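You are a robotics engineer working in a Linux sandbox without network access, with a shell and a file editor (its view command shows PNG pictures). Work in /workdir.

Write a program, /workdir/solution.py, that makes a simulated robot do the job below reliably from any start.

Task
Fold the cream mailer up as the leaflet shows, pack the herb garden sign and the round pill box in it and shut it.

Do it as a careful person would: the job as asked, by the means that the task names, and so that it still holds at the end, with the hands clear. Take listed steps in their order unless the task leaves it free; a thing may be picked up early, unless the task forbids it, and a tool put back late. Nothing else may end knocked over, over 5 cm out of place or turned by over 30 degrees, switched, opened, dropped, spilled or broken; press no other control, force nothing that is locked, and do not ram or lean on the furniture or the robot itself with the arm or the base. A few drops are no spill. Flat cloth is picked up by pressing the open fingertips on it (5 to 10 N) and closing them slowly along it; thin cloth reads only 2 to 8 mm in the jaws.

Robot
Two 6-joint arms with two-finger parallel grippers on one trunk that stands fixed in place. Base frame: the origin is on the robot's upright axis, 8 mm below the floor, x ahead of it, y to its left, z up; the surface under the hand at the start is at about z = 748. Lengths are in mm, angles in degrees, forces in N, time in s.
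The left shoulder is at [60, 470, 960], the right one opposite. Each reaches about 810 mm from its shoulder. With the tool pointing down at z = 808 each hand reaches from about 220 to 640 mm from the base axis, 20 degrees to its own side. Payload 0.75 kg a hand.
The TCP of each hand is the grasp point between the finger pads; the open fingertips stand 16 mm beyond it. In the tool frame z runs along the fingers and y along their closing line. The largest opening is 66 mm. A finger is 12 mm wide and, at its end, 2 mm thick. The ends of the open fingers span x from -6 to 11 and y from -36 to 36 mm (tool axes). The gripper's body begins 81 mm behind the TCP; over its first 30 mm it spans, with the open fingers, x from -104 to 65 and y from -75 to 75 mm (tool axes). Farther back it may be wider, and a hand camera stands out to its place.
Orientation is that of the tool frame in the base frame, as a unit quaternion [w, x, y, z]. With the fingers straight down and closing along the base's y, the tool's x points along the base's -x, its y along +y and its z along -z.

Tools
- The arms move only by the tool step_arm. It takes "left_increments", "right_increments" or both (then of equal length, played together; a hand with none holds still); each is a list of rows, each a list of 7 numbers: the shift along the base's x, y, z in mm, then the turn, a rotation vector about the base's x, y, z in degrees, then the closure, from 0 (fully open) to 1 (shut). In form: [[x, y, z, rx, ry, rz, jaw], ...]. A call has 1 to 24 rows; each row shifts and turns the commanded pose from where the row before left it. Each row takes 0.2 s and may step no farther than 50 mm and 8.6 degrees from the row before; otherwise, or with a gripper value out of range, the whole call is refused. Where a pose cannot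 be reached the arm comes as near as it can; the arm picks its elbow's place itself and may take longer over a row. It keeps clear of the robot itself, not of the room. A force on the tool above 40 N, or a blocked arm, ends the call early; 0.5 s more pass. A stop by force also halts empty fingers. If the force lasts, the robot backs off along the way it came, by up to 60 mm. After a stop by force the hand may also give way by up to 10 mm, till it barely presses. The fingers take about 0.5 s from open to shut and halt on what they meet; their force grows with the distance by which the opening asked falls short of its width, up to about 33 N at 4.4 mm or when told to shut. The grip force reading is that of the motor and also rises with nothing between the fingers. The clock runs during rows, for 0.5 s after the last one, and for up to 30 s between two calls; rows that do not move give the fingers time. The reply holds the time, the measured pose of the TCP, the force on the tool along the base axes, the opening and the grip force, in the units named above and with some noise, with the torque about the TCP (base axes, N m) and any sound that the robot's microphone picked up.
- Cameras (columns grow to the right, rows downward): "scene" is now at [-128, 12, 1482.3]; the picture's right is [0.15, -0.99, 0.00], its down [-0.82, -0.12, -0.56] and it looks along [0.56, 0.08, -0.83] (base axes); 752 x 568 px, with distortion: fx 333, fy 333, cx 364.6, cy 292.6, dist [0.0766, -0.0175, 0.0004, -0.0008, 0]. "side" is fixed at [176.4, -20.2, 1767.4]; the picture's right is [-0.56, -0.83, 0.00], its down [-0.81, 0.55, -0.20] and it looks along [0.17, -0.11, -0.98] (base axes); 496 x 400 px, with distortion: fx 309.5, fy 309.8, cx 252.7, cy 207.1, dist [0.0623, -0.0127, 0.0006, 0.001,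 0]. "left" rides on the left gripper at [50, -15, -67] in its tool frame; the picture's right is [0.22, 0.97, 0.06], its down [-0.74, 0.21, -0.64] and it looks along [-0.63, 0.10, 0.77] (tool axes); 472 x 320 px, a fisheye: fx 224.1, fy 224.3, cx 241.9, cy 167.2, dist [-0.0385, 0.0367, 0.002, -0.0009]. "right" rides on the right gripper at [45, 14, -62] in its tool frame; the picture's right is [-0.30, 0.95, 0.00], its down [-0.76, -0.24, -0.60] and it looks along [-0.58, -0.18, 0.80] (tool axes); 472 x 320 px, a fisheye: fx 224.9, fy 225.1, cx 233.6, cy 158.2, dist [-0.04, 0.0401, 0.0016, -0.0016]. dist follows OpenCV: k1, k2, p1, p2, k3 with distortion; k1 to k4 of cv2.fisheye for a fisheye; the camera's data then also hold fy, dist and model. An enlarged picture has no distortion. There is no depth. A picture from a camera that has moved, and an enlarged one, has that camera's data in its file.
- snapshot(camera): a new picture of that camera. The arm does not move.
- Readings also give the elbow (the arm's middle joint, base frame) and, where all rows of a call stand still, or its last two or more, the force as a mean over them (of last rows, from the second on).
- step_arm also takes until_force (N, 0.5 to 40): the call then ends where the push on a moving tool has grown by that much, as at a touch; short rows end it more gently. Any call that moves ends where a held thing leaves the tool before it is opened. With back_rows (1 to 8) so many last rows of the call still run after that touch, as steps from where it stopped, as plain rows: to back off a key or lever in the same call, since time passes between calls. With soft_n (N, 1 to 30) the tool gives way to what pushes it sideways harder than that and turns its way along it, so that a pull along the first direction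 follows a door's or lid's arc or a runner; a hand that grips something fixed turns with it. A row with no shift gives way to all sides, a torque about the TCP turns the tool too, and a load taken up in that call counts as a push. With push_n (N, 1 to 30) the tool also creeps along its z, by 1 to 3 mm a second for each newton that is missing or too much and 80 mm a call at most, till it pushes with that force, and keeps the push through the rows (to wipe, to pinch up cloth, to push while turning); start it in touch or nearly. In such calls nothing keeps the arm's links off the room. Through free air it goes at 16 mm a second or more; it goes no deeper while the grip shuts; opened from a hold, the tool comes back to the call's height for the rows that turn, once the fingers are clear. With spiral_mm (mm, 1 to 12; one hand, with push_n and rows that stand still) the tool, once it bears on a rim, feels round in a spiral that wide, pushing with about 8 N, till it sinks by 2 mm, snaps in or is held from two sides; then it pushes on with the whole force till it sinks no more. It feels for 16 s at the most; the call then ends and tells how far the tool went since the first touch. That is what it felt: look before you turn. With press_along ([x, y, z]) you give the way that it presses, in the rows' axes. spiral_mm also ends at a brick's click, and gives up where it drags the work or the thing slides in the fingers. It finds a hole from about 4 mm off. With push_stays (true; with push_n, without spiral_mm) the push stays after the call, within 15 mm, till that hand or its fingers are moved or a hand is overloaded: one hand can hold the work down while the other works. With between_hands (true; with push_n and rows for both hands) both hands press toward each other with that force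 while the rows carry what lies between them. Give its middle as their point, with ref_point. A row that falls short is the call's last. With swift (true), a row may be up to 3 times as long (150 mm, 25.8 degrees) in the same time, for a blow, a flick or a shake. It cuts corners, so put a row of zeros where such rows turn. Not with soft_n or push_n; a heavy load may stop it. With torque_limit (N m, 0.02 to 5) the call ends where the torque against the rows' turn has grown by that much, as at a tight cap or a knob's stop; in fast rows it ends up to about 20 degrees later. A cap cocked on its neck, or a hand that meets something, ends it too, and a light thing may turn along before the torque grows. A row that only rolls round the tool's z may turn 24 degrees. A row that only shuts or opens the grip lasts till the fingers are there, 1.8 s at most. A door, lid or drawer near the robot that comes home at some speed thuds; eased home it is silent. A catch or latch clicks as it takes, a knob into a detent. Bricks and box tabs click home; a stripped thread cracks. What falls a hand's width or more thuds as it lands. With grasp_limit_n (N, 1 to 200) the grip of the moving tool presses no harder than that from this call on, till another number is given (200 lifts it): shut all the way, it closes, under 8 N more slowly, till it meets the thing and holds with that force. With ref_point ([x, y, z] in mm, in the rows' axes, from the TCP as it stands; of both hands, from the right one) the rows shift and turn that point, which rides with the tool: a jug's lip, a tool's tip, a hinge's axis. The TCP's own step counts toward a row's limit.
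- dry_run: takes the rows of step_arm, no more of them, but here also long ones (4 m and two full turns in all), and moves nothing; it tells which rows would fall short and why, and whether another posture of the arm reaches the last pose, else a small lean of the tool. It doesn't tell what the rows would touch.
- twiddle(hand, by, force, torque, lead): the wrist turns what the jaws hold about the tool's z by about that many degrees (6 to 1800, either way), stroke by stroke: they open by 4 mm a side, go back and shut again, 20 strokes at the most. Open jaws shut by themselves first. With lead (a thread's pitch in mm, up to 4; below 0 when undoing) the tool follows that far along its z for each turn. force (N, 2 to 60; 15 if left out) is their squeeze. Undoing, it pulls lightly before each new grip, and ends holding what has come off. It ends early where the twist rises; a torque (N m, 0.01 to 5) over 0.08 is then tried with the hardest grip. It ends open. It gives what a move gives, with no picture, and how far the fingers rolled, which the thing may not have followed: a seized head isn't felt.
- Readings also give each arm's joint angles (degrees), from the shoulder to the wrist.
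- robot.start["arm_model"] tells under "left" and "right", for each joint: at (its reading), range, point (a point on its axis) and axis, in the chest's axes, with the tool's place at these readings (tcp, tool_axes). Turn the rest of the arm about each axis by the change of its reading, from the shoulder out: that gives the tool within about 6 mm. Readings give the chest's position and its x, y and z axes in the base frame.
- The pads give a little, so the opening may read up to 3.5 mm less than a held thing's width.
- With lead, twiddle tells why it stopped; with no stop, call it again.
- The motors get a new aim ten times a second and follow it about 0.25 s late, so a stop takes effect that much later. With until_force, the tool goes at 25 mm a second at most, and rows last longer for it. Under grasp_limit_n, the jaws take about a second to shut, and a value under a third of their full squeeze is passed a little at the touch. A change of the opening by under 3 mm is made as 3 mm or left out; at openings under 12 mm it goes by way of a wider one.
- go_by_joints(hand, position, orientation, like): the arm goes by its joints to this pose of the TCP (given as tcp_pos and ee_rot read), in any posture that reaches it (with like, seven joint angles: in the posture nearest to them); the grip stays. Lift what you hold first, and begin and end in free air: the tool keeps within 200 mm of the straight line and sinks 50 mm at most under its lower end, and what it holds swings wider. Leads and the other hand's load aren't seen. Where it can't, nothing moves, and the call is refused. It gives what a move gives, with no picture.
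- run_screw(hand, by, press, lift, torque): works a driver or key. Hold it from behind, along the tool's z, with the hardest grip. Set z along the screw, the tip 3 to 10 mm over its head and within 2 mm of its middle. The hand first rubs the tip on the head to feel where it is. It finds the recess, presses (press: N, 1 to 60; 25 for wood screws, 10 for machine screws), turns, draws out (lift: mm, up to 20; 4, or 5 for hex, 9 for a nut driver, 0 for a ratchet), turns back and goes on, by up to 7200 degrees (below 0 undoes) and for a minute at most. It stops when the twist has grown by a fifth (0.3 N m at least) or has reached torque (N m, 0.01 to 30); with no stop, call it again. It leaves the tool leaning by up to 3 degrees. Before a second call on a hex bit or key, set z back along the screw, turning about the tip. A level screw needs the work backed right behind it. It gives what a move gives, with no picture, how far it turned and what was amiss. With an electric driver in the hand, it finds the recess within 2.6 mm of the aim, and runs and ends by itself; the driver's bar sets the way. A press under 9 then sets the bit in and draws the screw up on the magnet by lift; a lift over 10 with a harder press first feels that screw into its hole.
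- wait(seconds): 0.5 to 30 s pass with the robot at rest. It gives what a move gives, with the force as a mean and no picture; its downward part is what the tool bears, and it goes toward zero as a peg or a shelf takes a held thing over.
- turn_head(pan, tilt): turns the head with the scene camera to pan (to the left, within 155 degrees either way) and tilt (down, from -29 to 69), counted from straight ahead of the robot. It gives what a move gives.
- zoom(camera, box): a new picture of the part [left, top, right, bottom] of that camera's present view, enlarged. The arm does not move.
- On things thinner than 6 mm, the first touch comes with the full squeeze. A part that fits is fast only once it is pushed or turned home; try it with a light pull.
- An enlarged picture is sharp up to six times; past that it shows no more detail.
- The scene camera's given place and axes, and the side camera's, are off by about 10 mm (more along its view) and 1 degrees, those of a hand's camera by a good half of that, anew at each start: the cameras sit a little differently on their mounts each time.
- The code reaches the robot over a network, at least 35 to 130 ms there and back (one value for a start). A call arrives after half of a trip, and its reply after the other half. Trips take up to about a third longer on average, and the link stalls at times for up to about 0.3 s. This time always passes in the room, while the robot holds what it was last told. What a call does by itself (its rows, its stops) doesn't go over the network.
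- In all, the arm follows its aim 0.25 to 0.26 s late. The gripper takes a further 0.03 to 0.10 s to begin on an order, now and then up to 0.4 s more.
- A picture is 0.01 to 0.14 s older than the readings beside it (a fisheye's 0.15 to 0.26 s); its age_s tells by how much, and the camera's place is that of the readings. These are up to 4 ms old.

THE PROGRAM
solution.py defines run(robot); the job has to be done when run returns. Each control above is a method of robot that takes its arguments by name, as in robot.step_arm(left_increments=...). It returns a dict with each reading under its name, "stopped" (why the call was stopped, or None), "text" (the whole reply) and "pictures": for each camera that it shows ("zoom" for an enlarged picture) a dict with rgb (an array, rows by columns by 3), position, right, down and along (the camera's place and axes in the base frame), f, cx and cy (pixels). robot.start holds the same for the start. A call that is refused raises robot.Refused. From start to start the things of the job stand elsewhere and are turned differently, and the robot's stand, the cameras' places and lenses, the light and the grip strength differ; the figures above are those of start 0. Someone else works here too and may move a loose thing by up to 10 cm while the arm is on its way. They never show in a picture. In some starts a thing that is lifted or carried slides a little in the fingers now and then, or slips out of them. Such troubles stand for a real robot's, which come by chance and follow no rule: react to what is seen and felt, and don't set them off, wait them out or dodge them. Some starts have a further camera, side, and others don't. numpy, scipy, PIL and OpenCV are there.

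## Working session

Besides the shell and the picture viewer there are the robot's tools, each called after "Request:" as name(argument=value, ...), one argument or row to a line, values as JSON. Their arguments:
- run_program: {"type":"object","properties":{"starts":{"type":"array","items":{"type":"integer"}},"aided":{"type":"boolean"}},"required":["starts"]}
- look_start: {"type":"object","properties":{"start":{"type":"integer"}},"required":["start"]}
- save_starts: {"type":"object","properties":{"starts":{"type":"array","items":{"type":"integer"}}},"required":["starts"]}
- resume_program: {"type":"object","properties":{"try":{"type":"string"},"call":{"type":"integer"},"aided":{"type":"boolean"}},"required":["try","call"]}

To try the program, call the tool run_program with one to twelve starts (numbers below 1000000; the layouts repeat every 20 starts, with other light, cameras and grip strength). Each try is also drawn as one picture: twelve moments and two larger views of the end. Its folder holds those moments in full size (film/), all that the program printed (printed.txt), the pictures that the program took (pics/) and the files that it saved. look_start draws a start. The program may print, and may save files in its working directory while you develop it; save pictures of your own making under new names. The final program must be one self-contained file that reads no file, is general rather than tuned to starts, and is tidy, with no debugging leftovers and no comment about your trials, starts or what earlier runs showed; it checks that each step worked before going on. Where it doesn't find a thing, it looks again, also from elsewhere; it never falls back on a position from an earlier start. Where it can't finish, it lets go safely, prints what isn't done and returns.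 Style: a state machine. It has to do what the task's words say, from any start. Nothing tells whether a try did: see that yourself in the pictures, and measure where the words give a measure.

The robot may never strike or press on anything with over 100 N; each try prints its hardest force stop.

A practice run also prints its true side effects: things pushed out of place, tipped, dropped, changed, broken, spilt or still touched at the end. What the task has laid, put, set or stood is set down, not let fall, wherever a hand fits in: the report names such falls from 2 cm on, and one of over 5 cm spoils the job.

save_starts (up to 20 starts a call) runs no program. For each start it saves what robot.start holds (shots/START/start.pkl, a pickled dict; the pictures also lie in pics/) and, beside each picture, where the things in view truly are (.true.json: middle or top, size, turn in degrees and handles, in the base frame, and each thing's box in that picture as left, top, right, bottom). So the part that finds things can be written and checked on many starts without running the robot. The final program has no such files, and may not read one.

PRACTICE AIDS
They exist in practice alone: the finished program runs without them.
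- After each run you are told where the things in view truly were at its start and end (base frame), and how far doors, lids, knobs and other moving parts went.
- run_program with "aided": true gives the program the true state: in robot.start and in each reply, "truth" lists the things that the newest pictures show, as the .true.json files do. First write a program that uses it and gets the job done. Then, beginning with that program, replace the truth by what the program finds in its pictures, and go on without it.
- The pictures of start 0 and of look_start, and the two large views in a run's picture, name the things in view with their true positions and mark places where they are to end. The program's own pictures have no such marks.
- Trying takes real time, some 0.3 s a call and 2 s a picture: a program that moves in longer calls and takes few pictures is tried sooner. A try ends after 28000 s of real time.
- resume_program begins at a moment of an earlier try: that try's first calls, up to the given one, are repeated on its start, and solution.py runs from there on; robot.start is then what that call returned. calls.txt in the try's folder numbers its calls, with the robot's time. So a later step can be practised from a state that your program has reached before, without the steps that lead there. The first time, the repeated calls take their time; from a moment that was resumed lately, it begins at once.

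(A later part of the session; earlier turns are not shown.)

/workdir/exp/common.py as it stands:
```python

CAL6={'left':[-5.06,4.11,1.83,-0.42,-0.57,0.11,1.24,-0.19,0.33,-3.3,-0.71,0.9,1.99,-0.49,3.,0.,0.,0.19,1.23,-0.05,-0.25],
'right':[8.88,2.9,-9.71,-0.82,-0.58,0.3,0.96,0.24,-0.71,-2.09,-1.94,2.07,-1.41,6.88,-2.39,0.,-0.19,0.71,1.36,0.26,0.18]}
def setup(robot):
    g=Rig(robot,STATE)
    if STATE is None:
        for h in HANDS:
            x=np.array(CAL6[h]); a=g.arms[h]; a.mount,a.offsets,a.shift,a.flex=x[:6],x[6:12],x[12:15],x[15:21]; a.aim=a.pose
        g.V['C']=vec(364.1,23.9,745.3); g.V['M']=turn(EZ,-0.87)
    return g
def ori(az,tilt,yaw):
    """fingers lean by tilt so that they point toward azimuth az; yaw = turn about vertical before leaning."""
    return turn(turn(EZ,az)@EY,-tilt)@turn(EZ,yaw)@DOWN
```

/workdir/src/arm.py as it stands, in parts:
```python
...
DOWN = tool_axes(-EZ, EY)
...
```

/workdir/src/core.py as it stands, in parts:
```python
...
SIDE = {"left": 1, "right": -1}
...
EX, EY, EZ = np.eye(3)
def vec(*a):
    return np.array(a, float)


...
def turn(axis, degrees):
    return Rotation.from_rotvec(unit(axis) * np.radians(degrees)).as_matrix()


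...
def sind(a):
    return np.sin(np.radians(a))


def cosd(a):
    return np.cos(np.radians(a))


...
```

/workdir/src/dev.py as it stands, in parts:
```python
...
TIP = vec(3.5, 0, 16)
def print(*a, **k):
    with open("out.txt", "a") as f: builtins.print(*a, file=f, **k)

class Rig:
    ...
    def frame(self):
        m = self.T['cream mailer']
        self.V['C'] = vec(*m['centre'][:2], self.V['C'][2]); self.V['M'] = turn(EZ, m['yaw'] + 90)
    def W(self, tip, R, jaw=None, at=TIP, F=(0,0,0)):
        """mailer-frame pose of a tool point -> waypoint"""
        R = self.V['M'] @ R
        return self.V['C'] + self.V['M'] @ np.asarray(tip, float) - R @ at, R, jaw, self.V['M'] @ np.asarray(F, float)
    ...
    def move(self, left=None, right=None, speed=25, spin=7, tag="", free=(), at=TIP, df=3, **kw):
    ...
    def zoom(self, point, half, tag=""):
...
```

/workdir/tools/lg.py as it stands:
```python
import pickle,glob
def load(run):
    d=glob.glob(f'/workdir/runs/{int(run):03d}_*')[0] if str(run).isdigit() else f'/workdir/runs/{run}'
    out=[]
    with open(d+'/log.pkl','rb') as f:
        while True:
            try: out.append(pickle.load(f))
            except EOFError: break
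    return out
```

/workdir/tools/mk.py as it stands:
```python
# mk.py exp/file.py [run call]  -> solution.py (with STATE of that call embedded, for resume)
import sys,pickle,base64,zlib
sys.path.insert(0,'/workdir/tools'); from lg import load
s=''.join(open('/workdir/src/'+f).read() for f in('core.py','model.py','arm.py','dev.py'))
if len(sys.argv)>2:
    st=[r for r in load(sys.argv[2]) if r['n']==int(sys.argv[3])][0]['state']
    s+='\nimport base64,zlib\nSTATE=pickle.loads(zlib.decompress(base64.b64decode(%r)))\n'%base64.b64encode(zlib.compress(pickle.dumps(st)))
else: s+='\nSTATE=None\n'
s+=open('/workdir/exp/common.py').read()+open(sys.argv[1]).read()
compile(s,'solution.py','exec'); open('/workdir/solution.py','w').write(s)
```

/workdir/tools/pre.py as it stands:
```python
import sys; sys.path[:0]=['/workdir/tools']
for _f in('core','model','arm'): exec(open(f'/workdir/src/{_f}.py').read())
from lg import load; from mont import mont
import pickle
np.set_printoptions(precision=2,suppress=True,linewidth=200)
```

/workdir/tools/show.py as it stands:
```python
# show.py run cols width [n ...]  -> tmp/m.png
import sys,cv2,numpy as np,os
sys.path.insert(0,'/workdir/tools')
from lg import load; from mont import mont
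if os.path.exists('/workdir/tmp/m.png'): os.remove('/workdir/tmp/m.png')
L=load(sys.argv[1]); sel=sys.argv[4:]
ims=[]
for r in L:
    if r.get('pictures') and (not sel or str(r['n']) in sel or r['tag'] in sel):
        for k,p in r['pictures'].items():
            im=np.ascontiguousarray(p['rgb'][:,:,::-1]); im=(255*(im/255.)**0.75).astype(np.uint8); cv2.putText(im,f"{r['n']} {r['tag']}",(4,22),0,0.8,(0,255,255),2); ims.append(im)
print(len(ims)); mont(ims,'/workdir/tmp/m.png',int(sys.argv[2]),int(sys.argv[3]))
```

View /workdir/tmp/m.png

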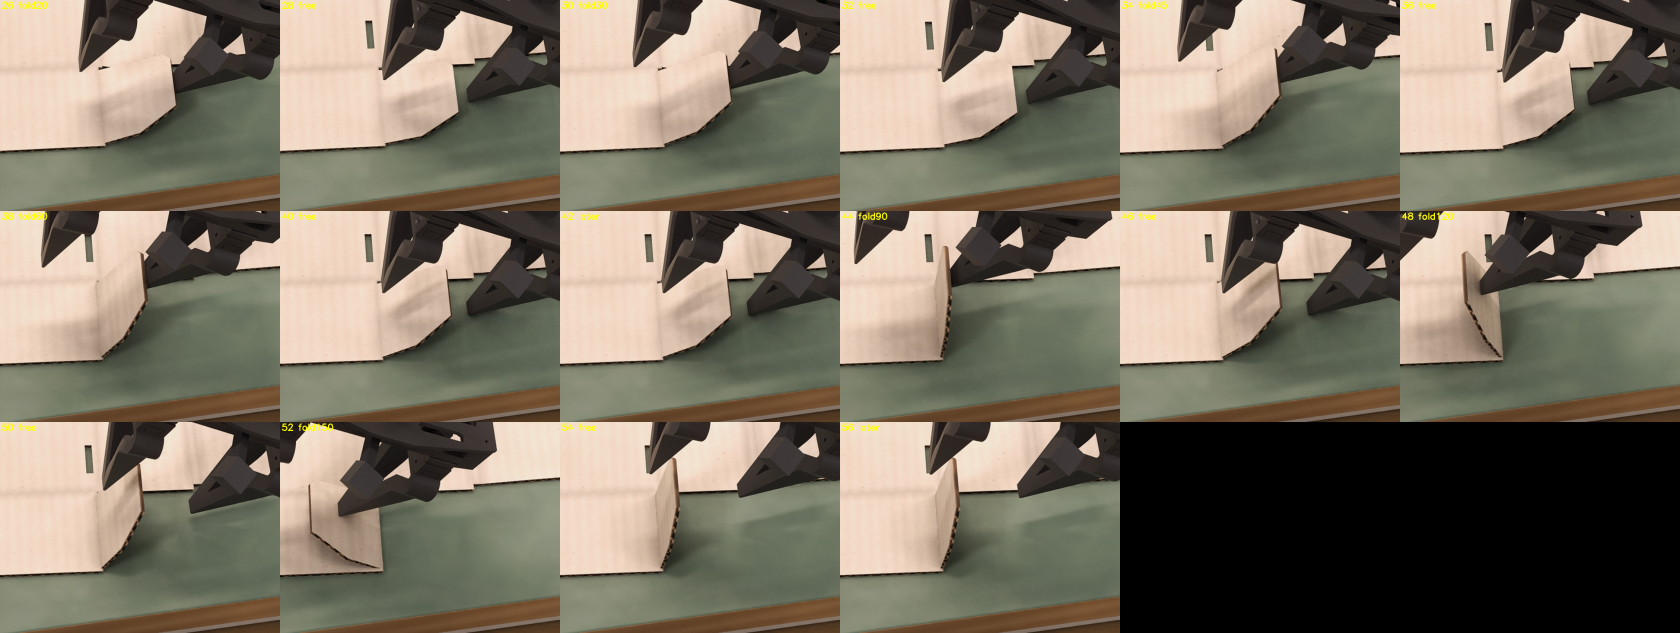

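```bash
cd /workdir
cat > exp/e12.py <<'E'

def run(robot):
    g=setup(robot); W=g.W
    def flick(h,hold,hinge,out,r,RR,lo,P,angs,tag):
        o='left' if h=='right' else 'right'; s=SIDE[o]
        RL=ori(-90*s,40,-90*s)
        hinge=vec(*hinge,1); out=vec(*out,0); hold=vec(*hold,5.5)
        arc=lambda a,r=r:hinge+r*(out*cosd(a)+EZ*sind(a))
        up=lambda h:(vec(*g.arms[h].aim[0][:2],830),None,None,np.zeros(3))
        g.move(left=[up('left')],right=[up('right')],tag='go',df=10)
        g.move(**{o:[W(hold+EZ*50,RL,1)],h:[W(arc(0,r+10)+EZ*50,RR,0,lo)]},tag='go',at=lo)
        g.move(**{o:[W(hold+EZ*14,RL,1)],h:[W(arc(0,r+10)+EZ*14,RR,0,lo)]},tag='go',at=lo,free=True)
        g.move(**{o:[W(hold,RL,1),W(hold,RL,1,F=-EZ*20)],h:[W(arc(0,r+8),RR,0,lo)]},tag='go',speed=4,df=5)
        g.move(**{o:[W(hold,RL,1,F=-EZ*20)]*2+[W(hold,RL,1,F=out*P*0.7-EZ*20)],h:[W(arc(0),RR,0,lo),W(arc(0),RR,0,lo,F=-out*P)]},tag='push',speed=4,at=lo)
        g.move(**{h:[W(arc(a),RR,0,lo,F=-P*(out*cosd(a)+EZ*sind(a))+min(1,a/10)*(EZ*cosd(a)-out*sind(a))) for a in angs]},tag='lift',speed=50,df=50,at=lo)
        g.zoom(arc(0,r/2),70,tag+' lift')
        g.move(**{o:[W(hold,RL,1,F=-EZ*20)],h:[W(arc(angs[-1],r+15),RR,0,lo)]},tag='go',at=lo,speed=12)
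        g.zoom(arc(0,r/2),70,tag+' free'); g.frame()
    P=TIP+vec(0,33,0); N=TIP+vec(0,-33,0)
    flick('right',(35,-10),(-54,-25),(-1,0),61,turn(EY,-10)@turn(EZ,90)@DOWN,P,12,(12,24),'front')
    flick('right',(-70,40),(-80,-85),(0,-1),49,ori(90,15,0),N,8,(15,30),'rf')
    flick('right',(80,40),(80,-85),(0,-1),49,ori(90,5,0),N,8,(15,30),'rb')
    flick('right',(175,50),(178,-77.2),(0,-1),51,ori(90,15,0),N,10,(15,30),'rw')
    flick('right',(0,40),(0,-88.2),(0,-1),125.5,ori(90,15,0),N,7,(8,16),'rs')
    flick('left',(-70,-40),(-80,85),(0,1),49,ori(-90,15,0),P,8,range(3,31,3),'lf')
    flick('left',(80,-40),(80,85),(0,1),49,ori(-90,30,0),P,8,(15,30),'lb')
    flick('left',(0,-40),(0,88.2),(0,1),125.5,ori(-90,5,0),P,7,(8,16),'ls')
E
python3 tools/mk.py exp/e12.py 10 9
```

```text
(no output)
```

Request:
resume_program(
  try="010_start6",
  call=9,
  aided=true,
)

```text
start 6: the program ran to its end; ended at 104 s after 72 calls; force stops 0; side effects: om is still touched; picture: runs/015_start6/film.png
truly, at the start (base frame, mm): cream mailer middle [364.0, 24.0, 747.0], turned -91.0 degrees; herb garden sign middle [541.0, -395.0, 753.0], turned -17.0 degrees; cream mailer inside top [368.0, 24.0, 748.0], turned -91.0 degrees; round pill box middle [308.0, 338.0, 753.0], turned 50.0 degrees; cream mailer left wall top middle [366.0, 177.0, 747.0], turned to 0.0 degrees (shut 90.0, open 0.0); cream mailer left outer wall middle [366.0, 143.0, 747.0], turned to -0.0 degrees (shut 90.0, open 0.0); cream mailer left inner wall middle [367.0, 210.0, 747.0], turned to 0.0 degrees (shut 90.0, open 0.0); cream mailer left back ear middle [449.0, 131.0, 747.0], turned to 0.0 degrees (shut 90.0, open 0.0); cream mailer left front ear middle [283.0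, 134.0, 747.0], turned to -0.0 degrees (shut 90.0, open 0.0); cream mailer left lid wing middle [533.0, 121.0, 747.0], turned to 0.0 degrees (shut 90.0, open 0.0); cream mailer back wall middle [449.0, 23.0, 747.0], turned to -0.0 degrees (shut 90.0, open 0.0); cream mailer front wall middle [280.0, 25.0, 747.0], turned to 0.0 degrees (shut 90.0, open 0.0); cream mailer lid middle [532.0, 21.0, 747.0], turned to -0.0 degrees (shut 90.0, open 0.0); cream mailer right front ear middle [279.0, -84.0, 747.0], turned to -0.0 degrees (shut 90.0, open 0.0); cream mailer right outer wall middle [362.0, -95.0, 747.0], turned to -0.0 degrees (shut 90.0, open 0.0); cream mailer right wall top middle [362.0, -129.0, 747.0], turned to 0.0 degrees (shut 90.0, open 0.0)
truly, at the end (base frame, mm): cream mailer middle [381.0, 38.0, 747.0], turned -91.0 degrees; herb garden sign middle [541.0, -395.0, 753.0], turned -17.0 degrees; cream mailer inside top [385.0, 38.0, 748.0], turned -91.0 degrees; round pill box middle [308.0, 338.0, 753.0], turned 50.0 degrees; cream mailer left inner wall middle [384.0, 224.0, 748.0], turned to 0.0 degrees (shut 90.0, open 0.0); cream mailer left wall top middle [384.0, 191.0, 747.0], turned to -0.1 degrees (shut 90.0, open 0.0); cream mailer right outer wall middle [379.0, -81.0, 747.0], turned to 0.1 degrees (shut 90.0, open 0.0); cream mailer back wall middle [466.0, 37.0, 747.0], turned to -0.0 degrees (shut 90.0, open 0.0); cream mailer left outer wall middle [383.0, 157.0, 747.0], turned to 0.6 degrees (shut 90.0, open 0.0); cream mailer front wall middle [297.0, 40.0, 747.0], turned to 0.0 degrees (shut 90.0, open 0.0); cream mailer right back ear middle [463.0, -72.0, 749.0], turned to 5.3 degrees (shut 90.0, open 0.0); cream mailer right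 front ear middle [297.0, -69.0, 747.0], turned to 0.2 degrees (shut 90.0, open 0.0); cream mailer right wall top middle [379.0, -114.0, 747.0], turned to 0.0 degrees (shut 90.0, open 0.0); cream mailer left back ear middle [466.0, 146.0, 747.0], turned to 0.0 degrees (shut 90.0, open 0.0); cream mailer left front ear middle [300.0, 148.0, 750.0], turned to 7.6 degrees (shut 90.0, open 0.0); cream mailer right inner wall middle [378.0, -148.0, 747.0], turned to 0.2 degrees (shut 90.0, open 0.0)
truly, parts that move: cream mailer left wall top turns from 90 (shut) to 0 (open) degrees: 0 at the start, -0.1 to 11 on the way, -0.1 at the end; cream mailer left outer wall turns from 90 (shut) to 0 (open) degrees: -0 at the start, -0 to 4.8 on the way, 0.6 at the end; cream mailer left inner wall turns from 90 (shut) to 0 (open) degrees: 0 at the start, 0 to 10.6 on the way, 0 at the end; cream mailer left back ear turns from 90 (shut) to 0 (open) degrees: 0 at the start, 0 to 0 on the way, 0 at the end; cream mailer left front ear turns from 90 (shut) to 0 (open) degrees: -0 at the start, -0 to 24.5 on the way, 7.6 at the end; cream mailer left lid wing turns from 90 (shut) to 0 (open) degrees: 0 at the start, 0 to 0 on the way, 0 at the end; cream mailer back wall turns from 90 (shut) to 0 (open) degrees: -0 at the start, -0 to -0 on the way, -0 at the end; cream mailer front wall turns from 90 (shut) to 0 (open) degrees: 0 at the start, 0 to 14.9 on the way, 0 at the end
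```

```bash
cd /workdir && grep -v "^[0-9]* go " runs/015*/out.txt | cut -c1-170; python3 tools/show.py 15 8 210
```

```text
14 push l tip [ 68.1 -12.6   6.3] miss [ 0.1 -2.3  0.6  0.2 -0.1  0.6] F [ 3.1  5.2 22.3] w 0.0
14 push r tip [-114.7  -24.5    1.6] miss [ 0.4  0.5  0.5 -0.2  0.3  0. ] F [-14.9  -4.9   3.2] w 66.0
15 lift r tip [-113.   -24.8   16.6] miss [-3.1  0.5 -9.4 -0.3  0.5 -0. ] F [-11.7   0.6  -3.5] w 66.0
   == 16 front lift M [392.0, 28.0, 747.0] -91.0 0  front=15
   == 18 front free M [393.0, 28.0, 747.0] -91.0 0  
23 push l tip [-103.7   37.4    7.4] miss [-0.7 -2.9  2.   0.2 -0.4  0.7] F [-4.  11.5 24.9] w 0.0
23 push r tip [ -82.8 -129.8    1.4] miss [-2.9  4.2  0.4 -0.1 -0.2 -0.2] F [-3.  -9.5  1.9] w 66.0
24 lift r tip [ -89.2 -116.7   24.1] miss [-9.6 10.6 -1.1 -0.7  0.1 -1.1] F [-1.  -0.6 -2.4] w 65.5
   == 25 rf lift M [389.0, 31.0, 747.0] -92.0 0  
   == 27 rf free M [389.0, 31.0, 747.0] -92.0 0  
32 push l tip [50.5 41.1  5.4] miss [ 3.6  0.9 -0.2  0.1 -0.1  0.1] F [-2.8 11.2 25.2] w 0.0
32 push r tip [  77.8 -128.5    2.2] miss [-2.4  5.6  1.3 -0.2 -0.3 -0.5] F [ -5.9 -12.    4.7] w 66.0
33 lift r tip [  77.4 -125.4   19.5] miss [-2.7  2.1 -5.9 -0.1 -0.1 -0.3] F [ 0.5 -6.6 -0.6] w 66.0
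   == 34 rb lift M [388.0, 33.0, 747.0] -92.0 0  Rbear=21
   == 36 rb free M [388.0, 33.0, 747.0] -92.0 0  Rbear=5
   !! 40 go None ['right hand out of reach, approached as far as the arm can: row 1 (row 1: joint 2 at its end (1 is at the shoulder); short by 7.0 mm and 1.0 degrees)']
   !! 41 push None ['right hand out of reach, approached as far as the arm can: row 2 (row 2: joint 2 at its end (1 is at the shoulder); short by 5.0 mm and 0.0 degrees)'
41 push l tip [142.1  50.1   4.7] miss [ 0.1  0.2 -1.   0.2 -0.5 -0.1] F [0.2 1.  3.1] w 0.0
41 push r tip [ 175.6 -140.5    4.2] miss [ -2.8 -12.2   3.2   0.   -0.1   0.1] F [1.9 0.7 1.3] w 65.5
   !! 42 lift None ['right hand out of reach, approached as far as the arm can: row 1 (row 1: joint 2 at its end (1 is at the shoulder); short by 10.0 mm and 1.0 degrees)
42 lift r tip [ 175.5 -140.7    4. ] miss [ -3.2 -19.3 -22.4  -0.1  -0.3   0.1] F [5.4 1.3 7.1] w 65.5
   == 43 rw lift M [385.0, 36.0, 747.0] -91.0 0  Rbear=5
   == 45 rw free M [385.0, 37.0, 747.0] -91.0 0  Rbear=5
   !! 46 go None ['right hand out of reach, approached as far as the arm can: row 2 (row 2: joint 2 at its end (1 is at the shoulder); short by 12.0 mm and 0.0 degrees)']
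50 push l tip [-34.5  37.3   6.3] miss [-1.6 -3.2  1.1  0.3  0.1  1. ] F [-2.2  9.7 21.3] w 0.0
50 push r tip [  -3.  -211.     1.1] miss [-2.9  2.7  0.1 -0.1  0.   0.1] F [-2.  -7.2  3.2] w 66.0
51 lift r tip [  -4.2 -205.5   33.2] miss [-4.1  3.3 -2.4 -0.1  0.1 -0. ] F [ 0.1 -5.  -1.3] w 66.0
   == 52 rs lift M [387.0, 39.0, 747.0] -90.0 0  Rbear=5 Rinner=9 Router=6 Rtop=10
   == 54 rs free M [387.0, 39.0, 747.0] -90.0 0  Rbear=5
59 push l tip [-76.3 136.8   1.9] miss [ 4.   2.5  0.5 -0.7  0.2 -0.5] F [-4.1 15.4  6.8] w 66.0
59 push r tip [-103.6  -39.7    5.6] miss [-0.6  0.5  0.2 -0.   0.1 -0.3] F [ -3.3 -12.7  26.5] w 0.0
60 lift l tip [-76.1 133.2  22. ] miss [ 4.1  5.5 -3.9 -0.7  0.  -0.3] F [ 0.5 12.   0.7] w 66.0
   == 61 lf lift M [386.0, 42.0, 747.0] -91.0 0  Lfear=24 Rbear=5
   == 63 lf free M [386.0, 43.0, 747.0] -91.0 0  Lfear=8 Rbear=5
68 push l tip [ 83.7 133.8   1.2] miss [ 3.6 -0.3  0.2 -0.  -0.5 -0. ] F [-1.8  9.   1.3] w 66.0
68 push r tip [ 49.6 -39.1   7.9] miss [ 2.5  1.   2.5  0.1 -0.2 -0.4] F [ -3.2 -10.5  23.2] w 0.0
69 lift l tip [ 65.6 105.   22.2] miss [-15.4 -22.1  -3.2   0.4   1.6   1.9] F [-1.  -1.2 -2.7] w 65.5
   == 70 lb lift M [385.0, 42.0, 747.0] -90.0 0  Rbear=5
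   == 72 lb free M [385.0, 42.0, 747.0] -90.0 0  Rbear=5
77 push l tip [  0.5 209.6   1.8] miss [ 0.3 -4.1  0.8  0.1 -0.1  0.2] F [-1.2  6.3  1.9] w 66.0
77 push r tip [-32.7 -36.4   6.5] miss [ 0.1  3.7  1.4  0.4 -0.4 -0.7] F [-1.6 -7.  21.6] w 0.0
78 lift l tip [  0.1 203.7  34.2] miss [-0.2 -5.1 -1.2  0.3 -0.   0.5] F [-0.1  5.1 -1. ] w 66.0
   == 79 ls lift M [381.0, 38.0, 747.0] -91.0 0  Lfear=8 Linner=11 Louter=5 Ltop=11 Rbear=5
   == 81 ls free M [381.0, 38.0, 747.0] -91.0 0  Lfear=8 Louter=1 Rbear=5
16
```

View /workdir/tmp/m.png

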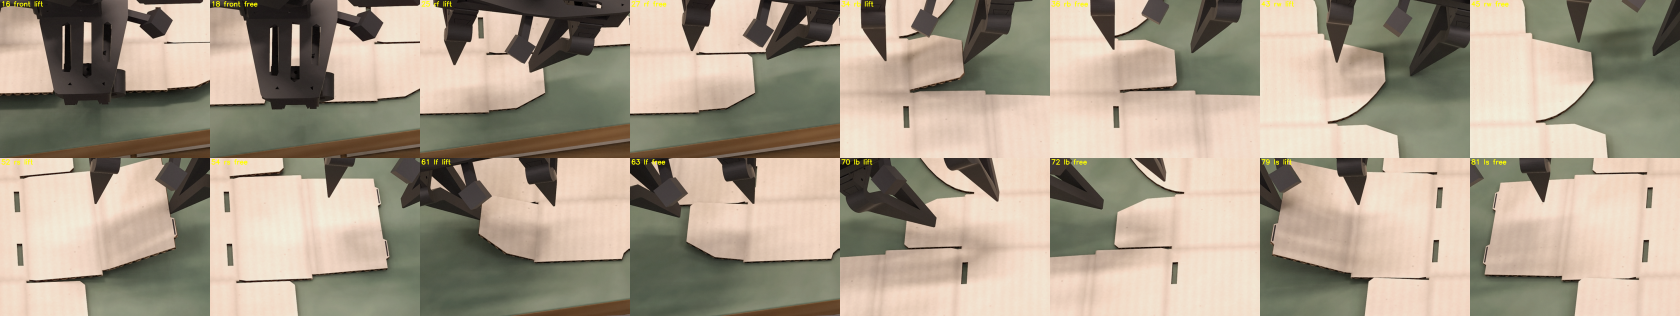

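```bash
cd /workdir && python3 - <<'E'
exec(open('/workdir/tools/pre.py').read())
s=pickle.load(open('shots/6/start.pkl','rb'))
m=s['arm_model']['right']
print({k:(v if k!='joints' else [(j['at'],j['range']) for j in v]) for k,v in m.items()})
E
cat > exp/e13.py <<'E'

def run(robot):
    g=setup(robot); W=g.W; g.frame()
    RR=ori(90,30,0); lo=TIP+vec(0,-33,0)
    arc=lambda a,r:vec(-80,-85-r*cosd(a),1+r*sind(a))
    # push back flat from above
    g.move(right=[W([-80,-130,70],RR,0,lo),W([-80,-70,70],RR,0,lo),W([-80,-70,35],RR,0,lo),W([-80,-105,30],RR,0,lo),W([-80,-120,4],RR,0,lo,F=(0,0,-4))],tag='back',at=lo,speed=10)
    g.zoom(arc(0,20),70,'back')
    g.move(right=[W([-80,-105,30],RR,0,lo),W([-80,-80,70],RR,0,lo)],tag='go',at=lo,speed=10)
    g.zoom(arc(0,20),70,'free')
    for F in (2,5,12):
        path=[W([-80,-150,70],RR,0,lo),W(arc(10,60),RR,0,lo)]+[W(arc(b,34),RR,0,lo) for b in range(20,171,15)]+[W(arc(175,34),RR,0,lo,F=(0,0,-F))]
        g.move(right=path,tag='fold',at=lo,speed=14)
        g.zoom(arc(0,20),70,'fold%d'%F)
        g.move(right=path[::-1],tag='go',at=lo,speed=20)
        g.zoom(arc(0,20),70,'free')
E
python3 tools/mk.py exp/e13.py 14 56
```

```text
{'at': [60.21, 13.32, 0.0, 71.18, 0.04, 96.92, 59.77], 'range': [[-175.0, 175.0], [-104.0, 70.0], [0.0, 0.0], [2.0, 178.0], [-175.0, 175.0], [-105.0, 126.0], [-175.0, 175.0]], 'point': [[60.0, -470.0, -48.0], [60.0, -470.0, 0.0], [60.0, -470.0, 0.0], [123.1, -359.7, 278.2], [222.0, -187.0, 297.4], [271.5, -100.6, 307.0], [270.1, -102.8, 202.3]], 'axis': [[0.0, 0.0, 1.0], [-0.8678, 0.4969, 0.0], [0.0, 0.0, 0.0], [-0.8678, 0.4969, 0.0], [0.4946, 0.8638, 0.0959], [-0.8679, 0.4968, 0.0007], [-0.0129, -0.0211, -0.9997]], 'slides': [False, False, False, False, False, False, False], 'tcp': [269.0, -104.8, 107.3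], 'tool_axes': [[-0.9999, -0.0068, 0.0122], [-0.007, 0.9998, -0.021], [-0.0121, -0.0211, -0.9997]]}
```

Request:
resume_program(
  try="014_start6",
  call=56,
  aided=true,
)

```text
start 6: the program ran to its end; ended at 153 s after 16 calls; force stops 0; side effects: om is still touched; picture: runs/016_start6/film.png
truly, at the start (base frame, mm): cream mailer middle [364.0, 24.0, 747.0], turned -91.0 degrees; herb garden sign middle [541.0, -395.0, 753.0], turned -17.0 degrees; cream mailer inside top [368.0, 24.0, 748.0], turned -91.0 degrees; round pill box middle [308.0, 338.0, 753.0], turned 50.0 degrees; cream mailer left wall top middle [366.0, 177.0, 747.0], turned to 0.0 degrees (shut 90.0, open 0.0); cream mailer left outer wall middle [366.0, 143.0, 747.0], turned to -0.0 degrees (shut 90.0, open 0.0); cream mailer left inner wall middle [367.0, 210.0, 747.0], turned to 0.0 degrees (shut 90.0, open 0.0); cream mailer left back ear middle [449.0, 131.0, 747.0], turned to 0.0 degrees (shut 90.0, open 0.0); cream mailer left front ear middle [283.0, 134.0, 747.0], turned to -0.0 degrees (shut 90.0, open 0.0); cream mailer left lid wing middle [533.0, 121.0, 747.0], turned to 0.0 degrees (shut 90.0, open 0.0); cream mailer back wall middle [449.0, 23.0, 747.0], turned to -0.0 degrees (shut 90.0, open 0.0); cream mailer front wall middle [280.0, 25.0, 747.0], turned to 0.0 degrees (shut 90.0, open 0.0); cream mailer lid middle [532.0, 21.0, 747.0], turned to -0.0 degrees (shut 90.0, open 0.0); cream mailer right front ear middle [279.0, -84.0, 747.0], turned to -0.0 degrees (shut 90.0, open 0.0); cream mailer right outer wall middle [362.0, -95.0, 747.0], turned to -0.0 degrees (shut 90.0, open 0.0); cream mailer right wall top middle [362.0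, -129.0, 747.0], turned to 0.0 degrees (shut 90.0, open 0.0)
truly, at the end (base frame, mm): cream mailer middle [394.0, 28.0, 747.0], turned -90.0 degrees; herb garden sign middle [541.0, -395.0, 753.0], turned -17.0 degrees; cream mailer inside top [398.0, 28.0, 748.0], turned -90.0 degrees; round pill box middle [308.0, 338.0, 753.0], turned 50.0 degrees; cream mailer left outer wall middle [395.0, 147.0, 747.0], turned to 0.0 degrees (shut 90.0, open 0.0); cream mailer left back ear middle [478.0, 136.0, 747.0], turned to 0.0 degrees (shut 90.0, open 0.0); cream mailer left wall top middle [395.0, 181.0, 747.0], turned to -0.0 degrees (shut 90.0, open 0.0); cream mailer right front ear middle [310.0, -60.0, 770.0], turned to 82.0 degrees (shut 90.0, open 0.0); cream mailer back wall middle [479.0, 27.0, 747.0], turned to 0.0 degrees (shut 90.0, open 0.0); cream mailer left inner wall middle [395.0, 214.0, 747.0], turned to -0.0 degrees (shut 90.0, open 0.0); cream mailer left front ear middle [312.0, 137.0, 747.0], turned to 0.0 degrees (shut 90.0, open 0.0); cream mailer right outer wall middle [393.0, -91.0, 747.0], turned to 0.0 degrees (shut 90.0, open 0.0); cream mailer right wall top middle [393.0, -125.0, 747.0], turned to -0.0 degrees (shut 90.0, open 0.0); cream mailer front wall middle [310.0, 28.0, 747.0], turned to -0.0 degrees (shut 90.0, open 0.0); cream mailer right inner wall middle [393.0, -158.0, 747.0], turned to -0.0 degrees (shut 90.0, open 0.0); cream mailer left lid wing middle [562.0, 126.0, 747.0], turned to 0.0 degrees (shut 90.0, open 0.0)
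truly, parts that move: cream mailer left wall top turns from 90 (shut) to 0 (open) degrees: 0 at the start, 0 to 0 on the way, -0 at the end; cream mailer left outer wall turns from 90 (shut) to 0 (open) degrees: -0 at the start, -0 to -0 on the way, 0 at the end; cream mailer left inner wall turns from 90 (shut) to 0 (open) degrees: 0 at the start, 0 to 0 on the way, -0 at the end; cream mailer left back ear turns from 90 (shut) to 0 (open) degrees: 0 at the start, 0 to 0 on the way, 0 at the end; cream mailer left front ear turns from 90 (shut) to 0 (open) degrees: -0 at the start, -0 to -0 on the way, 0 at the end; cream mailer left lid wing turns from 90 (shut) to 0 (open) degrees: 0 at the start, 0 to 0 on the way, 0 at the end; cream mailer back wall turns from 90 (shut) to 0 (open) degrees: -0 at the start, -0 to -0 on the way, 0 at the end; cream mailer front wall turns from 90 (shut) to 0 (open) degrees: 0 at the start, 0 to 0.1 on the way, -0 at the end
```

```bash
cd /workdir && grep -v "^[0-9]* go " runs/016*/out.txt | cut -c1-170
```

```text
57 back r tip [ -81.5 -120.1    3.1] miss [-1.5 -0.  -1.   0.1  0.2 -0.1] F [ 0.1 -1.   9.1] w 65.1
   == 58 back M [394.0, 27.0, 747.0] -90.0 0  
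   == 60 free M [394.0, 27.0, 747.0] -90.0 0  Rfear=27
61 fold r tip [-77.9 -52.2   7.6] miss [ 2.3 -1.3  3.8 -0.3 -0.1  0.4] F [-2.7 -9.8 12.2] w 66.0
   == 62 fold2 M [394.0, 27.0, 747.0] -90.0 0  Rfear=172
   == 64 free M [394.0, 27.0, 747.0] -90.0 0  Rfear=82
65 fold r tip [-78.4 -53.8   7. ] miss [ 2.  -2.8  3.1 -0.3  0.1  0.5] F [ -6.2 -15.1  21.8] w 65.8
   == 66 fold5 M [394.0, 28.0, 747.0] -90.0 0  Rfear=172
   == 68 free M [394.0, 28.0, 747.0] -90.0 0  Rfear=83
69 fold r tip [-78.5 -53.8   6.9] miss [ 1.8 -2.7  2.9 -0.1  0.2  0.4] F [ -5.8 -13.6  24.3] w 65.0
   == 70 fold12 M [394.0, 28.0, 747.0] -90.0 0  Rfear=172
   == 72 free M [394.0, 28.0, 747.0] -90.0 0  Rfear=82
```

```bash
cd /workdir
cat >> exp/common.py <<'E'

PADP=TIP+vec(0,33,0); PADN=TIP+vec(0,-33,0); NOF=np.zeros(3)
def other(h): return 'left' if h=='right' else 'right'
def up(g,z,*hands):
    g.move(**{h:[(None,None,None,NOF),(vec(*g.arms[h].aim[0][:2],max(g.arms[h].aim[0][2],g.V['C'][2]+z)),None,None,NOF)] for h in hands},tag='go',df=12)
def hold(g,h,xy,R,jaw=1,F=20,z=50):
    p=vec(*xy,2.8+5*abs(R[2,0])); W=g.W
    g.move(**{h:[W(p+EZ*z,R,jaw),W(p+EZ*12,R,jaw)]},tag='go',free=True)
    g.move(**{h:[W(p,R,jaw),W(p,R,jaw,F=-EZ*F)]},tag='hold',speed=5,df=6)
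def scoop(g,h,hinge,out,r,RR,lo,P,top,back,tag):
    W=g.W; o=other(h); hinge=vec(*hinge,1); out=vec(*out,0); A=g.arms[o]; F0=A.push
    arc=lambda a,r=r:hinge+r*(out*cosd(a)+EZ*sind(a))
    g.move(**{h:[W(arc(0,r+10)+EZ*50,RR,0,lo),W(arc(0,r+10)+EZ*12,RR,0,lo)]},tag='go',at=lo,free=True)
    g.move(**{h:[W(arc(0,r+8),RR,0,lo,F=-EZ*2),W(arc(0),RR,0,lo,F=-EZ*2)]},tag='go',speed=4,at=lo)
    g.move(**{o:[(None,None,None,F0+g.V['M']@out*P*.5)],h:[W(arc(0),RR,0,lo,F=-out*P-EZ*2)]},tag='push',at=lo)
    wp=lambda a,P=P:W(arc(a),RR,0,lo,F=-P*(out*cosd(a)+EZ*sind(a))+min(1,a/10)*150/r*(EZ*cosd(a)-out*sind(a)))
    g.move(**{h:[wp(a) for a in np.linspace(0,top,8)[1:]]},tag='lift',speed=20,df=50,at=lo)
    g.zoom(arc(0,r/2),110,tag+' lift')
    g.move(**{o:[(None,None,None,F0)],h:[wp(a,P*.6) for a in np.linspace(top,back,4)[1:]]+[W(arc(back,r+15),RR,0,lo)]},tag='go',at=lo,speed=15)
    g.zoom(arc(0,r/2),110,tag+' free')
E
cat > exp/e14.py <<'E'

def run(robot):
    g=setup(robot); W=g.W
    up(g,60,'left','right')
    RL=ori(-90,40,-90)
    hold(g,'left',(85,10),RL)
    scoop(g,'right',(54,-30),(-1,0),169,turn(EY,-6)@turn(EZ,90)@DOWN,PADP,7,42,16,'back')
    up(g,130,'left','right')
    g.zoom([50,0,0],200,'seesaw')
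    hold(g,'left',(-15,30),ori(-90,45,-90),0,z=100)
    g.zoom([50,0,0],200,'held'); g.frame()
    RR=ori(90,45,0)
    arc=lambda a,y,r=128:vec(54+r*cosd(a),y,r*sind(a))
    g.move(right=[W(arc(0,-150)+EZ*110,RR,1),W(arc(0,-150)+EZ*15,RR,1)],tag='go',free=True)
    g.move(right=[W(arc(3,-140),RR,1),W(arc(3,-118),RR,1)],tag='under',speed=8)
    g.zoom([120,-60,30],130,'under')
    a0=3
    for a1,y in ((30,-116),(60,-112),(85,-100),(110,-90)):
        g.move(right=[W(arc(a,y),RR,1) for a in np.linspace(a0,a1,6)[1:]],tag='raise',speed=15); a0=a1
        g.zoom([60,0,70],170,'raise')
E
python3 tools/mk.py exp/e14.py 10 9
cat > tools/v.sh <<'E'
#!/bin/bash
# v.sh cols width [sel..] : newest run
cd /workdir; d=$(ls -d runs/* | tail -1); grep -v "^[0-9]* go " $d/out.txt | cut -c1-200; tail -5 $d/printed.txt; python3 tools/show.py $(basename $d) "$@"
E
chmod +x tools/v.sh
```

```text
(no output)
```

Request:
resume_program(
  try="010_start6",
  call=9,
  aided=true,
)

```text
start 6: the program ran to its end; ended at 51 s after 26 calls; force stops 0; side effects: om is still touched; picture: runs/017_start6/film.png
truly, at the start (base frame, mm): cream mailer middle [364.0, 24.0, 747.0], turned -91.0 degrees; herb garden sign middle [541.0, -395.0, 753.0], turned -17.0 degrees; cream mailer inside top [368.0, 24.0, 748.0], turned -91.0 degrees; round pill box middle [308.0, 338.0, 753.0], turned 50.0 degrees; cream mailer left wall top middle [366.0, 177.0, 747.0], turned to 0.0 degrees (shut 90.0, open 0.0); cream mailer left outer wall middle [366.0, 143.0, 747.0], turned to -0.0 degrees (shut 90.0, open 0.0); cream mailer left inner wall middle [367.0, 210.0, 747.0], turned to 0.0 degrees (shut 90.0, open 0.0); cream mailer left back ear middle [449.0, 131.0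, 747.0], turned to 0.0 degrees (shut 90.0, open 0.0); cream mailer left front ear middle [283.0, 134.0, 747.0], turned to -0.0 degrees (shut 90.0, open 0.0); cream mailer left lid wing middle [533.0, 121.0, 747.0], turned to 0.0 degrees (shut 90.0, open 0.0); cream mailer back wall middle [449.0, 23.0, 747.0], turned to -0.0 degrees (shut 90.0, open 0.0); cream mailer front wall middle [280.0, 25.0, 747.0], turned to 0.0 degrees (shut 90.0, open 0.0); cream mailer lid middle [532.0, 21.0, 747.0], turned to -0.0 degrees (shut 90.0, open 0.0); cream mailer right front ear middle [279.0, -84.0, 747.0], turned to -0.0 degrees (shut 90.0, open 0.0); cream mailer right outer wall middle [362.0, -95.0, 747.0], turned to -0.0 degrees (shut 90.0, open 0.0); cream mailer right wall top middle [362.0, -129.0, 747.0], turned to 0.0 degrees (shut 90.0, open 0.0)
truly, at the end (base frame, mm): cream mailer middle [398.0, 27.0, 747.0], turned -90.0 degrees; herb garden sign middle [541.0, -395.0, 753.0], turned -17.0 degrees; cream mailer inside top [402.0, 27.0, 748.0], turned -90.0 degrees; round pill box middle [308.0, 338.0, 753.0], turned 50.0 degrees; cream mailer front wall middle [314.0, 27.0, 747.0], turned to 1.2 degrees (shut 90.0, open 0.0); cream mailer left outer wall middle [398.0, 146.0, 747.0], turned to 0.6 degrees (shut 90.0, open 0.0); cream mailer left front ear middle [315.0, 135.0, 747.0], turned to 0.0 degrees (shut 90.0, open 0.0); cream mailer back wall middle [482.0, 27.0, 751.0], turned to 9.0 degrees (shut 90.0, open 0.0); cream mailer left wall top middle [398.0, 180.0, 747.0], turned to -0.0 degrees (shut 90.0, open 0.0); cream mailer left back ear middle [481.0, 136.0, 751.0], turned to 0.0 degrees (shut 90.0, open 0.0); cream mailer right outer wall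 middle [398.0, -92.0, 747.0], turned to 0.2 degrees (shut 90.0, open 0.0); cream mailer right wall top middle [398.0, -126.0, 747.0], turned to -0.0 degrees (shut 90.0, open 0.0); cream mailer right back ear middle [481.0, -82.0, 751.0], turned to 0.0 degrees (shut 90.0, open 0.0); cream mailer left inner wall middle [398.0, 213.0, 748.0], turned to -0.0 degrees (shut 90.0, open 0.0); cream mailer right inner wall middle [398.0, -159.0, 747.0], turned to -0.0 degrees (shut 90.0, open 0.0); cream mailer right front ear middle [315.0, -82.0, 747.0], turned to 0.0 degrees (shut 90.0, open 0.0)
truly, parts that move: cream mailer left wall top turns from 90 (shut) to 0 (open) degrees: 0 at the start, 0 to 0 on the way, -0 at the end; cream mailer left outer wall turns from 90 (shut) to 0 (open) degrees: -0 at the start, -0 to 2.7 on the way, 0.6 at the end; cream mailer left inner wall turns from 90 (shut) to 0 (open) degrees: 0 at the start, 0 to 0 on the way, -0 at the end; cream mailer left back ear turns from 90 (shut) to 0 (open) degrees: 0 at the start, 0 to 0 on the way, 0 at the end; cream mailer left front ear turns from 90 (shut) to 0 (open) degrees: -0 at the start, -0 to -0 on the way, 0 at the end; cream mailer left lid wing turns from 90 (shut) to 0 (open) degrees: 0 at the start, 0 to 0.1 on the way, 0.1 at the end; cream mailer back wall turns from 90 (shut) to 0 (open) degrees: -0 at the start, -0 to 38.7 on the way, 9 at the end; cream mailer front wall turns from 90 (shut) to 0 (open) degrees: 0 at the start, 0 to 7.6 on the way, 1.2 at the end
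```

```bash
/workdir/tools/v.sh 5 340
```

```text
12 hold l tip [84.9  7.8  5.3] miss [-0.1 -2.2 -0.7  0.2  0.   0.3] F [-4.5  3.3 20.7] w 0.0
15 push l tip [118.    7.4   5.4] miss [-0.  -2.3 -0.7  0.2  0.1  0.5] F [-0.9  3.2 20.6] w 0.0
15 push r tip [-112.2  -29.7    0.7] miss [ 2.8  0.1 -0.3 -0.   0.1  0.2] F [-8.7 -3.3  3. ] w 66.0
16 lift r tip [-70.7 -29.6 111.8] miss [ 0.9  0.2 -2.2  0.2  0.   0.4] F [-9.6 -6.7  3. ] w 66.0
   == 17 back lift M [408.0, 25.0, 781.0] -92.0 39  back=39 front=8 Louter=3 Router=2
   == 19 back free M [397.0, 25.0, 759.0] -92.0 13  back=13 front=1 Louter=3 Router=2
   == 21 seesaw M [397.0, 25.0, 759.0] -92.0 13  back=13 front=1 Louter=1 Router=1
23 hold l tip [-14.4  26.    7.1] miss [ 0.5 -3.9  0.7  0.1 -0.4  0.2] F [-2.3  0.8 20. ] w 65.5
   == 24 held M [396.0, 25.0, 747.0] -92.0 0  back=12 front=1 Louter=1 Router=1
26 under r tip [ 181.5 -115.4    6.6] miss [-0.3  2.6 -0.   0.3 -0.1 -0.1] F [-5.9 -1.9  1.4] w 0.0
   == 27 under M [396.0, 25.0, 747.0] -92.0 0  back=12 front=1 Louter=1 Router=1
28 raise r tip [ 166.7 -116.4   58.9] miss [ 2.  -0.3 -5.   0.4  0.4  0. ] F [ 5.9  1.5 -4.2] w 0.0
   == 29 raise M [397.0, 26.0, 747.0] -90.0 0  back=27 front=1 Louter=1 lid=2 Rwing=12
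30 raise r tip [ 118.8 -107.6  111.4] miss [ 0.9  4.3  0.5 -0.1  0.1 -0.3] F [ 5.2  1.4 -1.9] w 0.0
   == 31 raise M [398.0, 27.0, 747.0] -90.0 0  back=9 front=1 Louter=1 Rwing=9
32 raise r tip [ 65.3 -96.6 126.5] miss [ 0.3  3.4 -0.9  0.2  0.2 -0.1] F [ 4.2  1.8 -1.8] w 0.0
   == 33 raise M [398.0, 27.0, 747.0] -90.0 0  back=9 front=1 Louter=1 Rwing=9
34 raise r tip [  9.6 -86.8 119.1] miss [-0.5  3.2 -1.1  0.   0.2 -0.1] F [ 2.8  2.  -2.2] w 0.0
   == 35 raise M [398.0, 27.0, 747.0] -90.0 0  back=9 front=1 Louter=1
9
```

View /workdir/tmp/m.png

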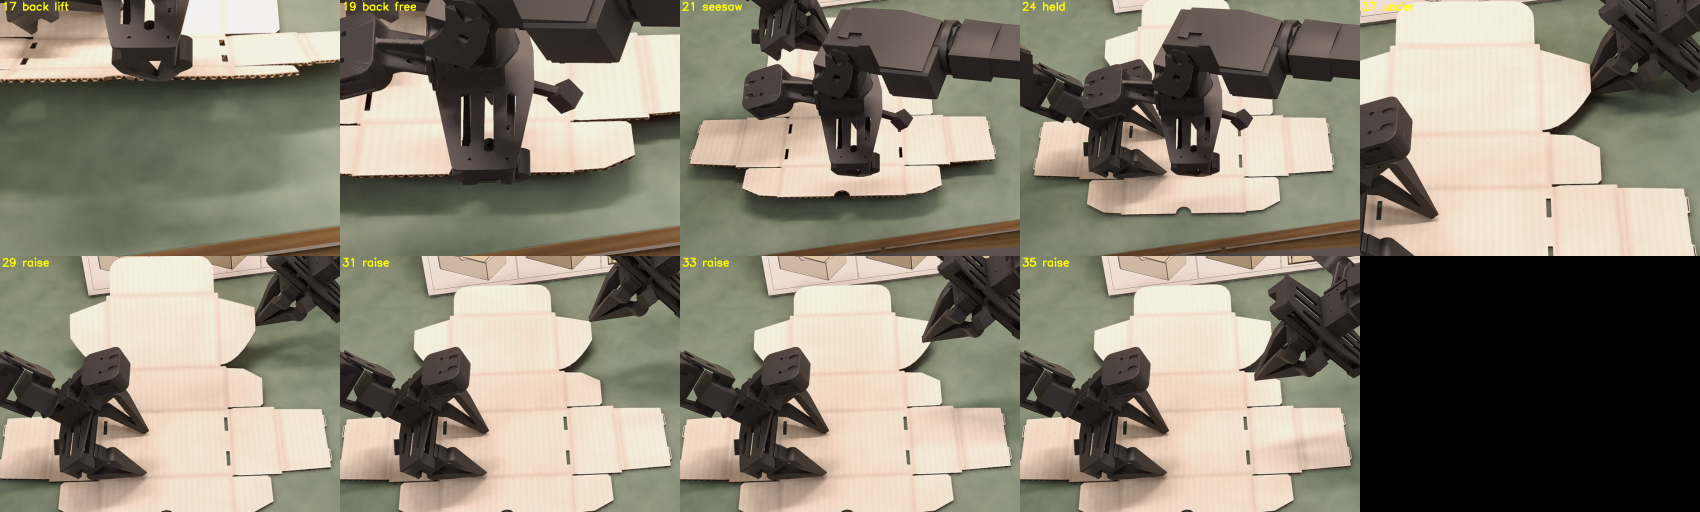

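```bash
cd /workdir && cat > exp/e15.py <<'E'

def run(robot):
    g=setup(robot); W=g.W; g.frame()
    RR=ori(65,45,-25)
    arc=lambda a,y,r=180:vec(54+r*cosd(a),y,r*sind(a))
    g.move(right=[W(arc(0,-95)+EZ*110,RR,1),W(arc(0,-95)+EZ*25,RR,1)],tag='go',free=True)
    g.move(right=[W(arc(4,-90),RR,1),W(arc(4,-58),RR,1)],tag='under',speed=8)
    g.zoom([150,-60,30],130,'under')
    a0=4
    for a1,y in ((30,-56),(60,-50),(110,-45)):
        g.move(right=[W(arc(a,y),RR,1) for a in np.linspace(a0,a1,6)[1:]],tag='raise',speed=20); a0=a1
        g.zoom([60,0,70],190,'raise')
    g.move(right=[W(arc(a,-50),RR,1) for a in np.linspace(110,42,8)[1:]],tag='go',speed=25)
    g.zoom([60,0,70],190,'rest'); g.frame()
    up(g,40,'left')
    hold(g,'left',(0,175),ori(-90,35,-90),0,z=30)
    a0=42; R2=ori(90,40,0)
    for a1,y,R,r in ((90,-45,RR,180),(130,-40,R2,170),(150,-40,R2,160),(168,-40,R2,150)):
        g.move(right=[W(arc(a,y,r),R,1) for a in np.linspace(a0,a1,5)[1:]],tag='over',speed=20); a0=a1
        g.zoom([0,0,70],190,'over')
    g.move(right=[W(arc(a,-50,170),R2,1) for a in np.linspace(168,65,10)[1:]]+[W(arc(65,-200,190),R2,1)],tag='go',speed=25)
    g.zoom([0,0,70],190,'rest'); g.frame()
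E
python3 tools/mk.py exp/e15.py 17 24
```

```text
(no output)
```

Request:
resume_program(
  try="017_start6",
  call=24,
  aided=true,
)

```text
start 6: the program ran to its end; ended at 75 s after 25 calls; force stops 0; side effects: om left inner is still touched; picture: runs/018_start6/film.png
truly, at the start (base frame, mm): cream mailer middle [364.0, 24.0, 747.0], turned -91.0 degrees; herb garden sign middle [541.0, -395.0, 753.0], turned -17.0 degrees; cream mailer inside top [368.0, 24.0, 748.0], turned -91.0 degrees; round pill box middle [308.0, 338.0, 753.0], turned 50.0 degrees; cream mailer left wall top middle [366.0, 177.0, 747.0], turned to 0.0 degrees (shut 90.0, open 0.0); cream mailer left outer wall middle [366.0, 143.0, 747.0], turned to -0.0 degrees (shut 90.0, open 0.0); cream mailer left inner wall middle [367.0, 210.0, 747.0], turned to 0.0 degrees (shut 90.0, open 0.0); cream mailer left back ear middle [449.0, 131.0, 747.0], turned to 0.0 degrees (shut 90.0, open 0.0); cream mailer left front ear middle [283.0, 134.0, 747.0], turned to -0.0 degrees (shut 90.0, open 0.0); cream mailer left lid wing middle [533.0, 121.0, 747.0], turned to 0.0 degrees (shut 90.0, open 0.0); cream mailer back wall middle [449.0, 23.0, 747.0], turned to -0.0 degrees (shut 90.0, open 0.0); cream mailer front wall middle [280.0, 25.0, 747.0], turned to 0.0 degrees (shut 90.0, open 0.0); cream mailer lid middle [532.0, 21.0, 747.0], turned to -0.0 degrees (shut 90.0, open 0.0); cream mailer right front ear middle [279.0, -84.0, 747.0], turned to -0.0 degrees (shut 90.0, open 0.0); cream mailer right outer wall middle [362.0, -95.0, 747.0], turned to -0.0 degrees (shut 90.0, open 0.0); cream mailer right wall top middle [362.0, -129.0, 747.0], turned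 to 0.0 degrees (shut 90.0, open 0.0)
truly, at the end (base frame, mm): cream mailer middle [394.0, 37.0, 747.0], turned -93.0 degrees; herb garden sign middle [541.0, -395.0, 753.0], turned -17.0 degrees; cream mailer inside top [398.0, 37.0, 748.0], turned -93.0 degrees; round pill box middle [308.0, 338.0, 753.0], turned 50.0 degrees; cream mailer left inner wall middle [404.0, 223.0, 747.0], turned to 0.3 degrees (shut 90.0, open 0.0); cream mailer left wall top middle [402.0, 190.0, 747.0], turned to -0.3 degrees (shut 90.0, open 0.0); cream mailer left outer wall middle [400.0, 156.0, 747.0], turned to 0.0 degrees (shut 90.0, open 0.0); cream mailer left back ear middle [462.0, 142.0, 774.0], turned to -1.3 degrees (shut 90.0, open 0.0); cream mailer left front ear middle [316.0, 150.0, 747.0], turned to 1.4 degrees (shut 90.0, open 0.0); cream mailer left lid wing middle [467.0, 133.0, 858.0], turned to -1.3 degrees (shut 90.0, open 0.0); cream mailer right lid wing middle [456.0, -66.0, 858.0], turned to -0.5 degrees (shut 90.0, open 0.0); cream mailer back wall middle [456.0, 34.0, 776.0], turned to 73.5 degrees (shut 90.0, open 0.0); cream mailer front wall middle [309.0, 42.0, 747.0], turned to 0.0 degrees (shut 90.0, open 0.0); cream mailer right back ear middle [450.0, -75.0, 774.0], turned to -1.3 degrees (shut 90.0, open 0.0); cream mailer lid middle [461.0, 34.0, 857.0], turned to 20.4 degrees (shut 90.0, open 0.0); cream mailer tuck flap middle [455.0, 34.0, 936.0], turned to 1.4 degrees (shut 90.0, open 0.0)
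truly, parts that move: cream mailer left wall top turns from 90 (shut) to 0 (open) degrees: 0 at the start, -0.3 to 2.1 on the way, -0.3 at the end; cream mailer left outer wall turns from 90 (shut) to 0 (open) degrees: -0 at the start, -0 to 2.7 on the way, 0 at the end; cream mailer left inner wall turns from 90 (shut) to 0 (open) degrees: 0 at the start, 0 to 1.5 on the way, 0.3 at the end; cream mailer left back ear turns from 90 (shut) to 0 (open) degrees: 0 at the start, -4.1 to 0 on the way, -1.3 at the end; cream mailer left front ear turns from 90 (shut) to 0 (open) degrees: -0 at the start, -0 to 1.4 on the way, 1.4 at the end; cream mailer left lid wing turns from 90 (shut) to 0 (open) degrees: 0 at the start, -1.5 to 0.1 on the way, -1.3 at the end; cream mailer back wall turns from 90 (shut) to 0 (open) degrees: -0 at the start, -0 to 135.1 on the way, 73.5 at the end; cream mailer front wall turns from 90 (shut) to 0 (open) degrees: 0 at the start, 0 to 7.6 on the way, 0 at the end
```

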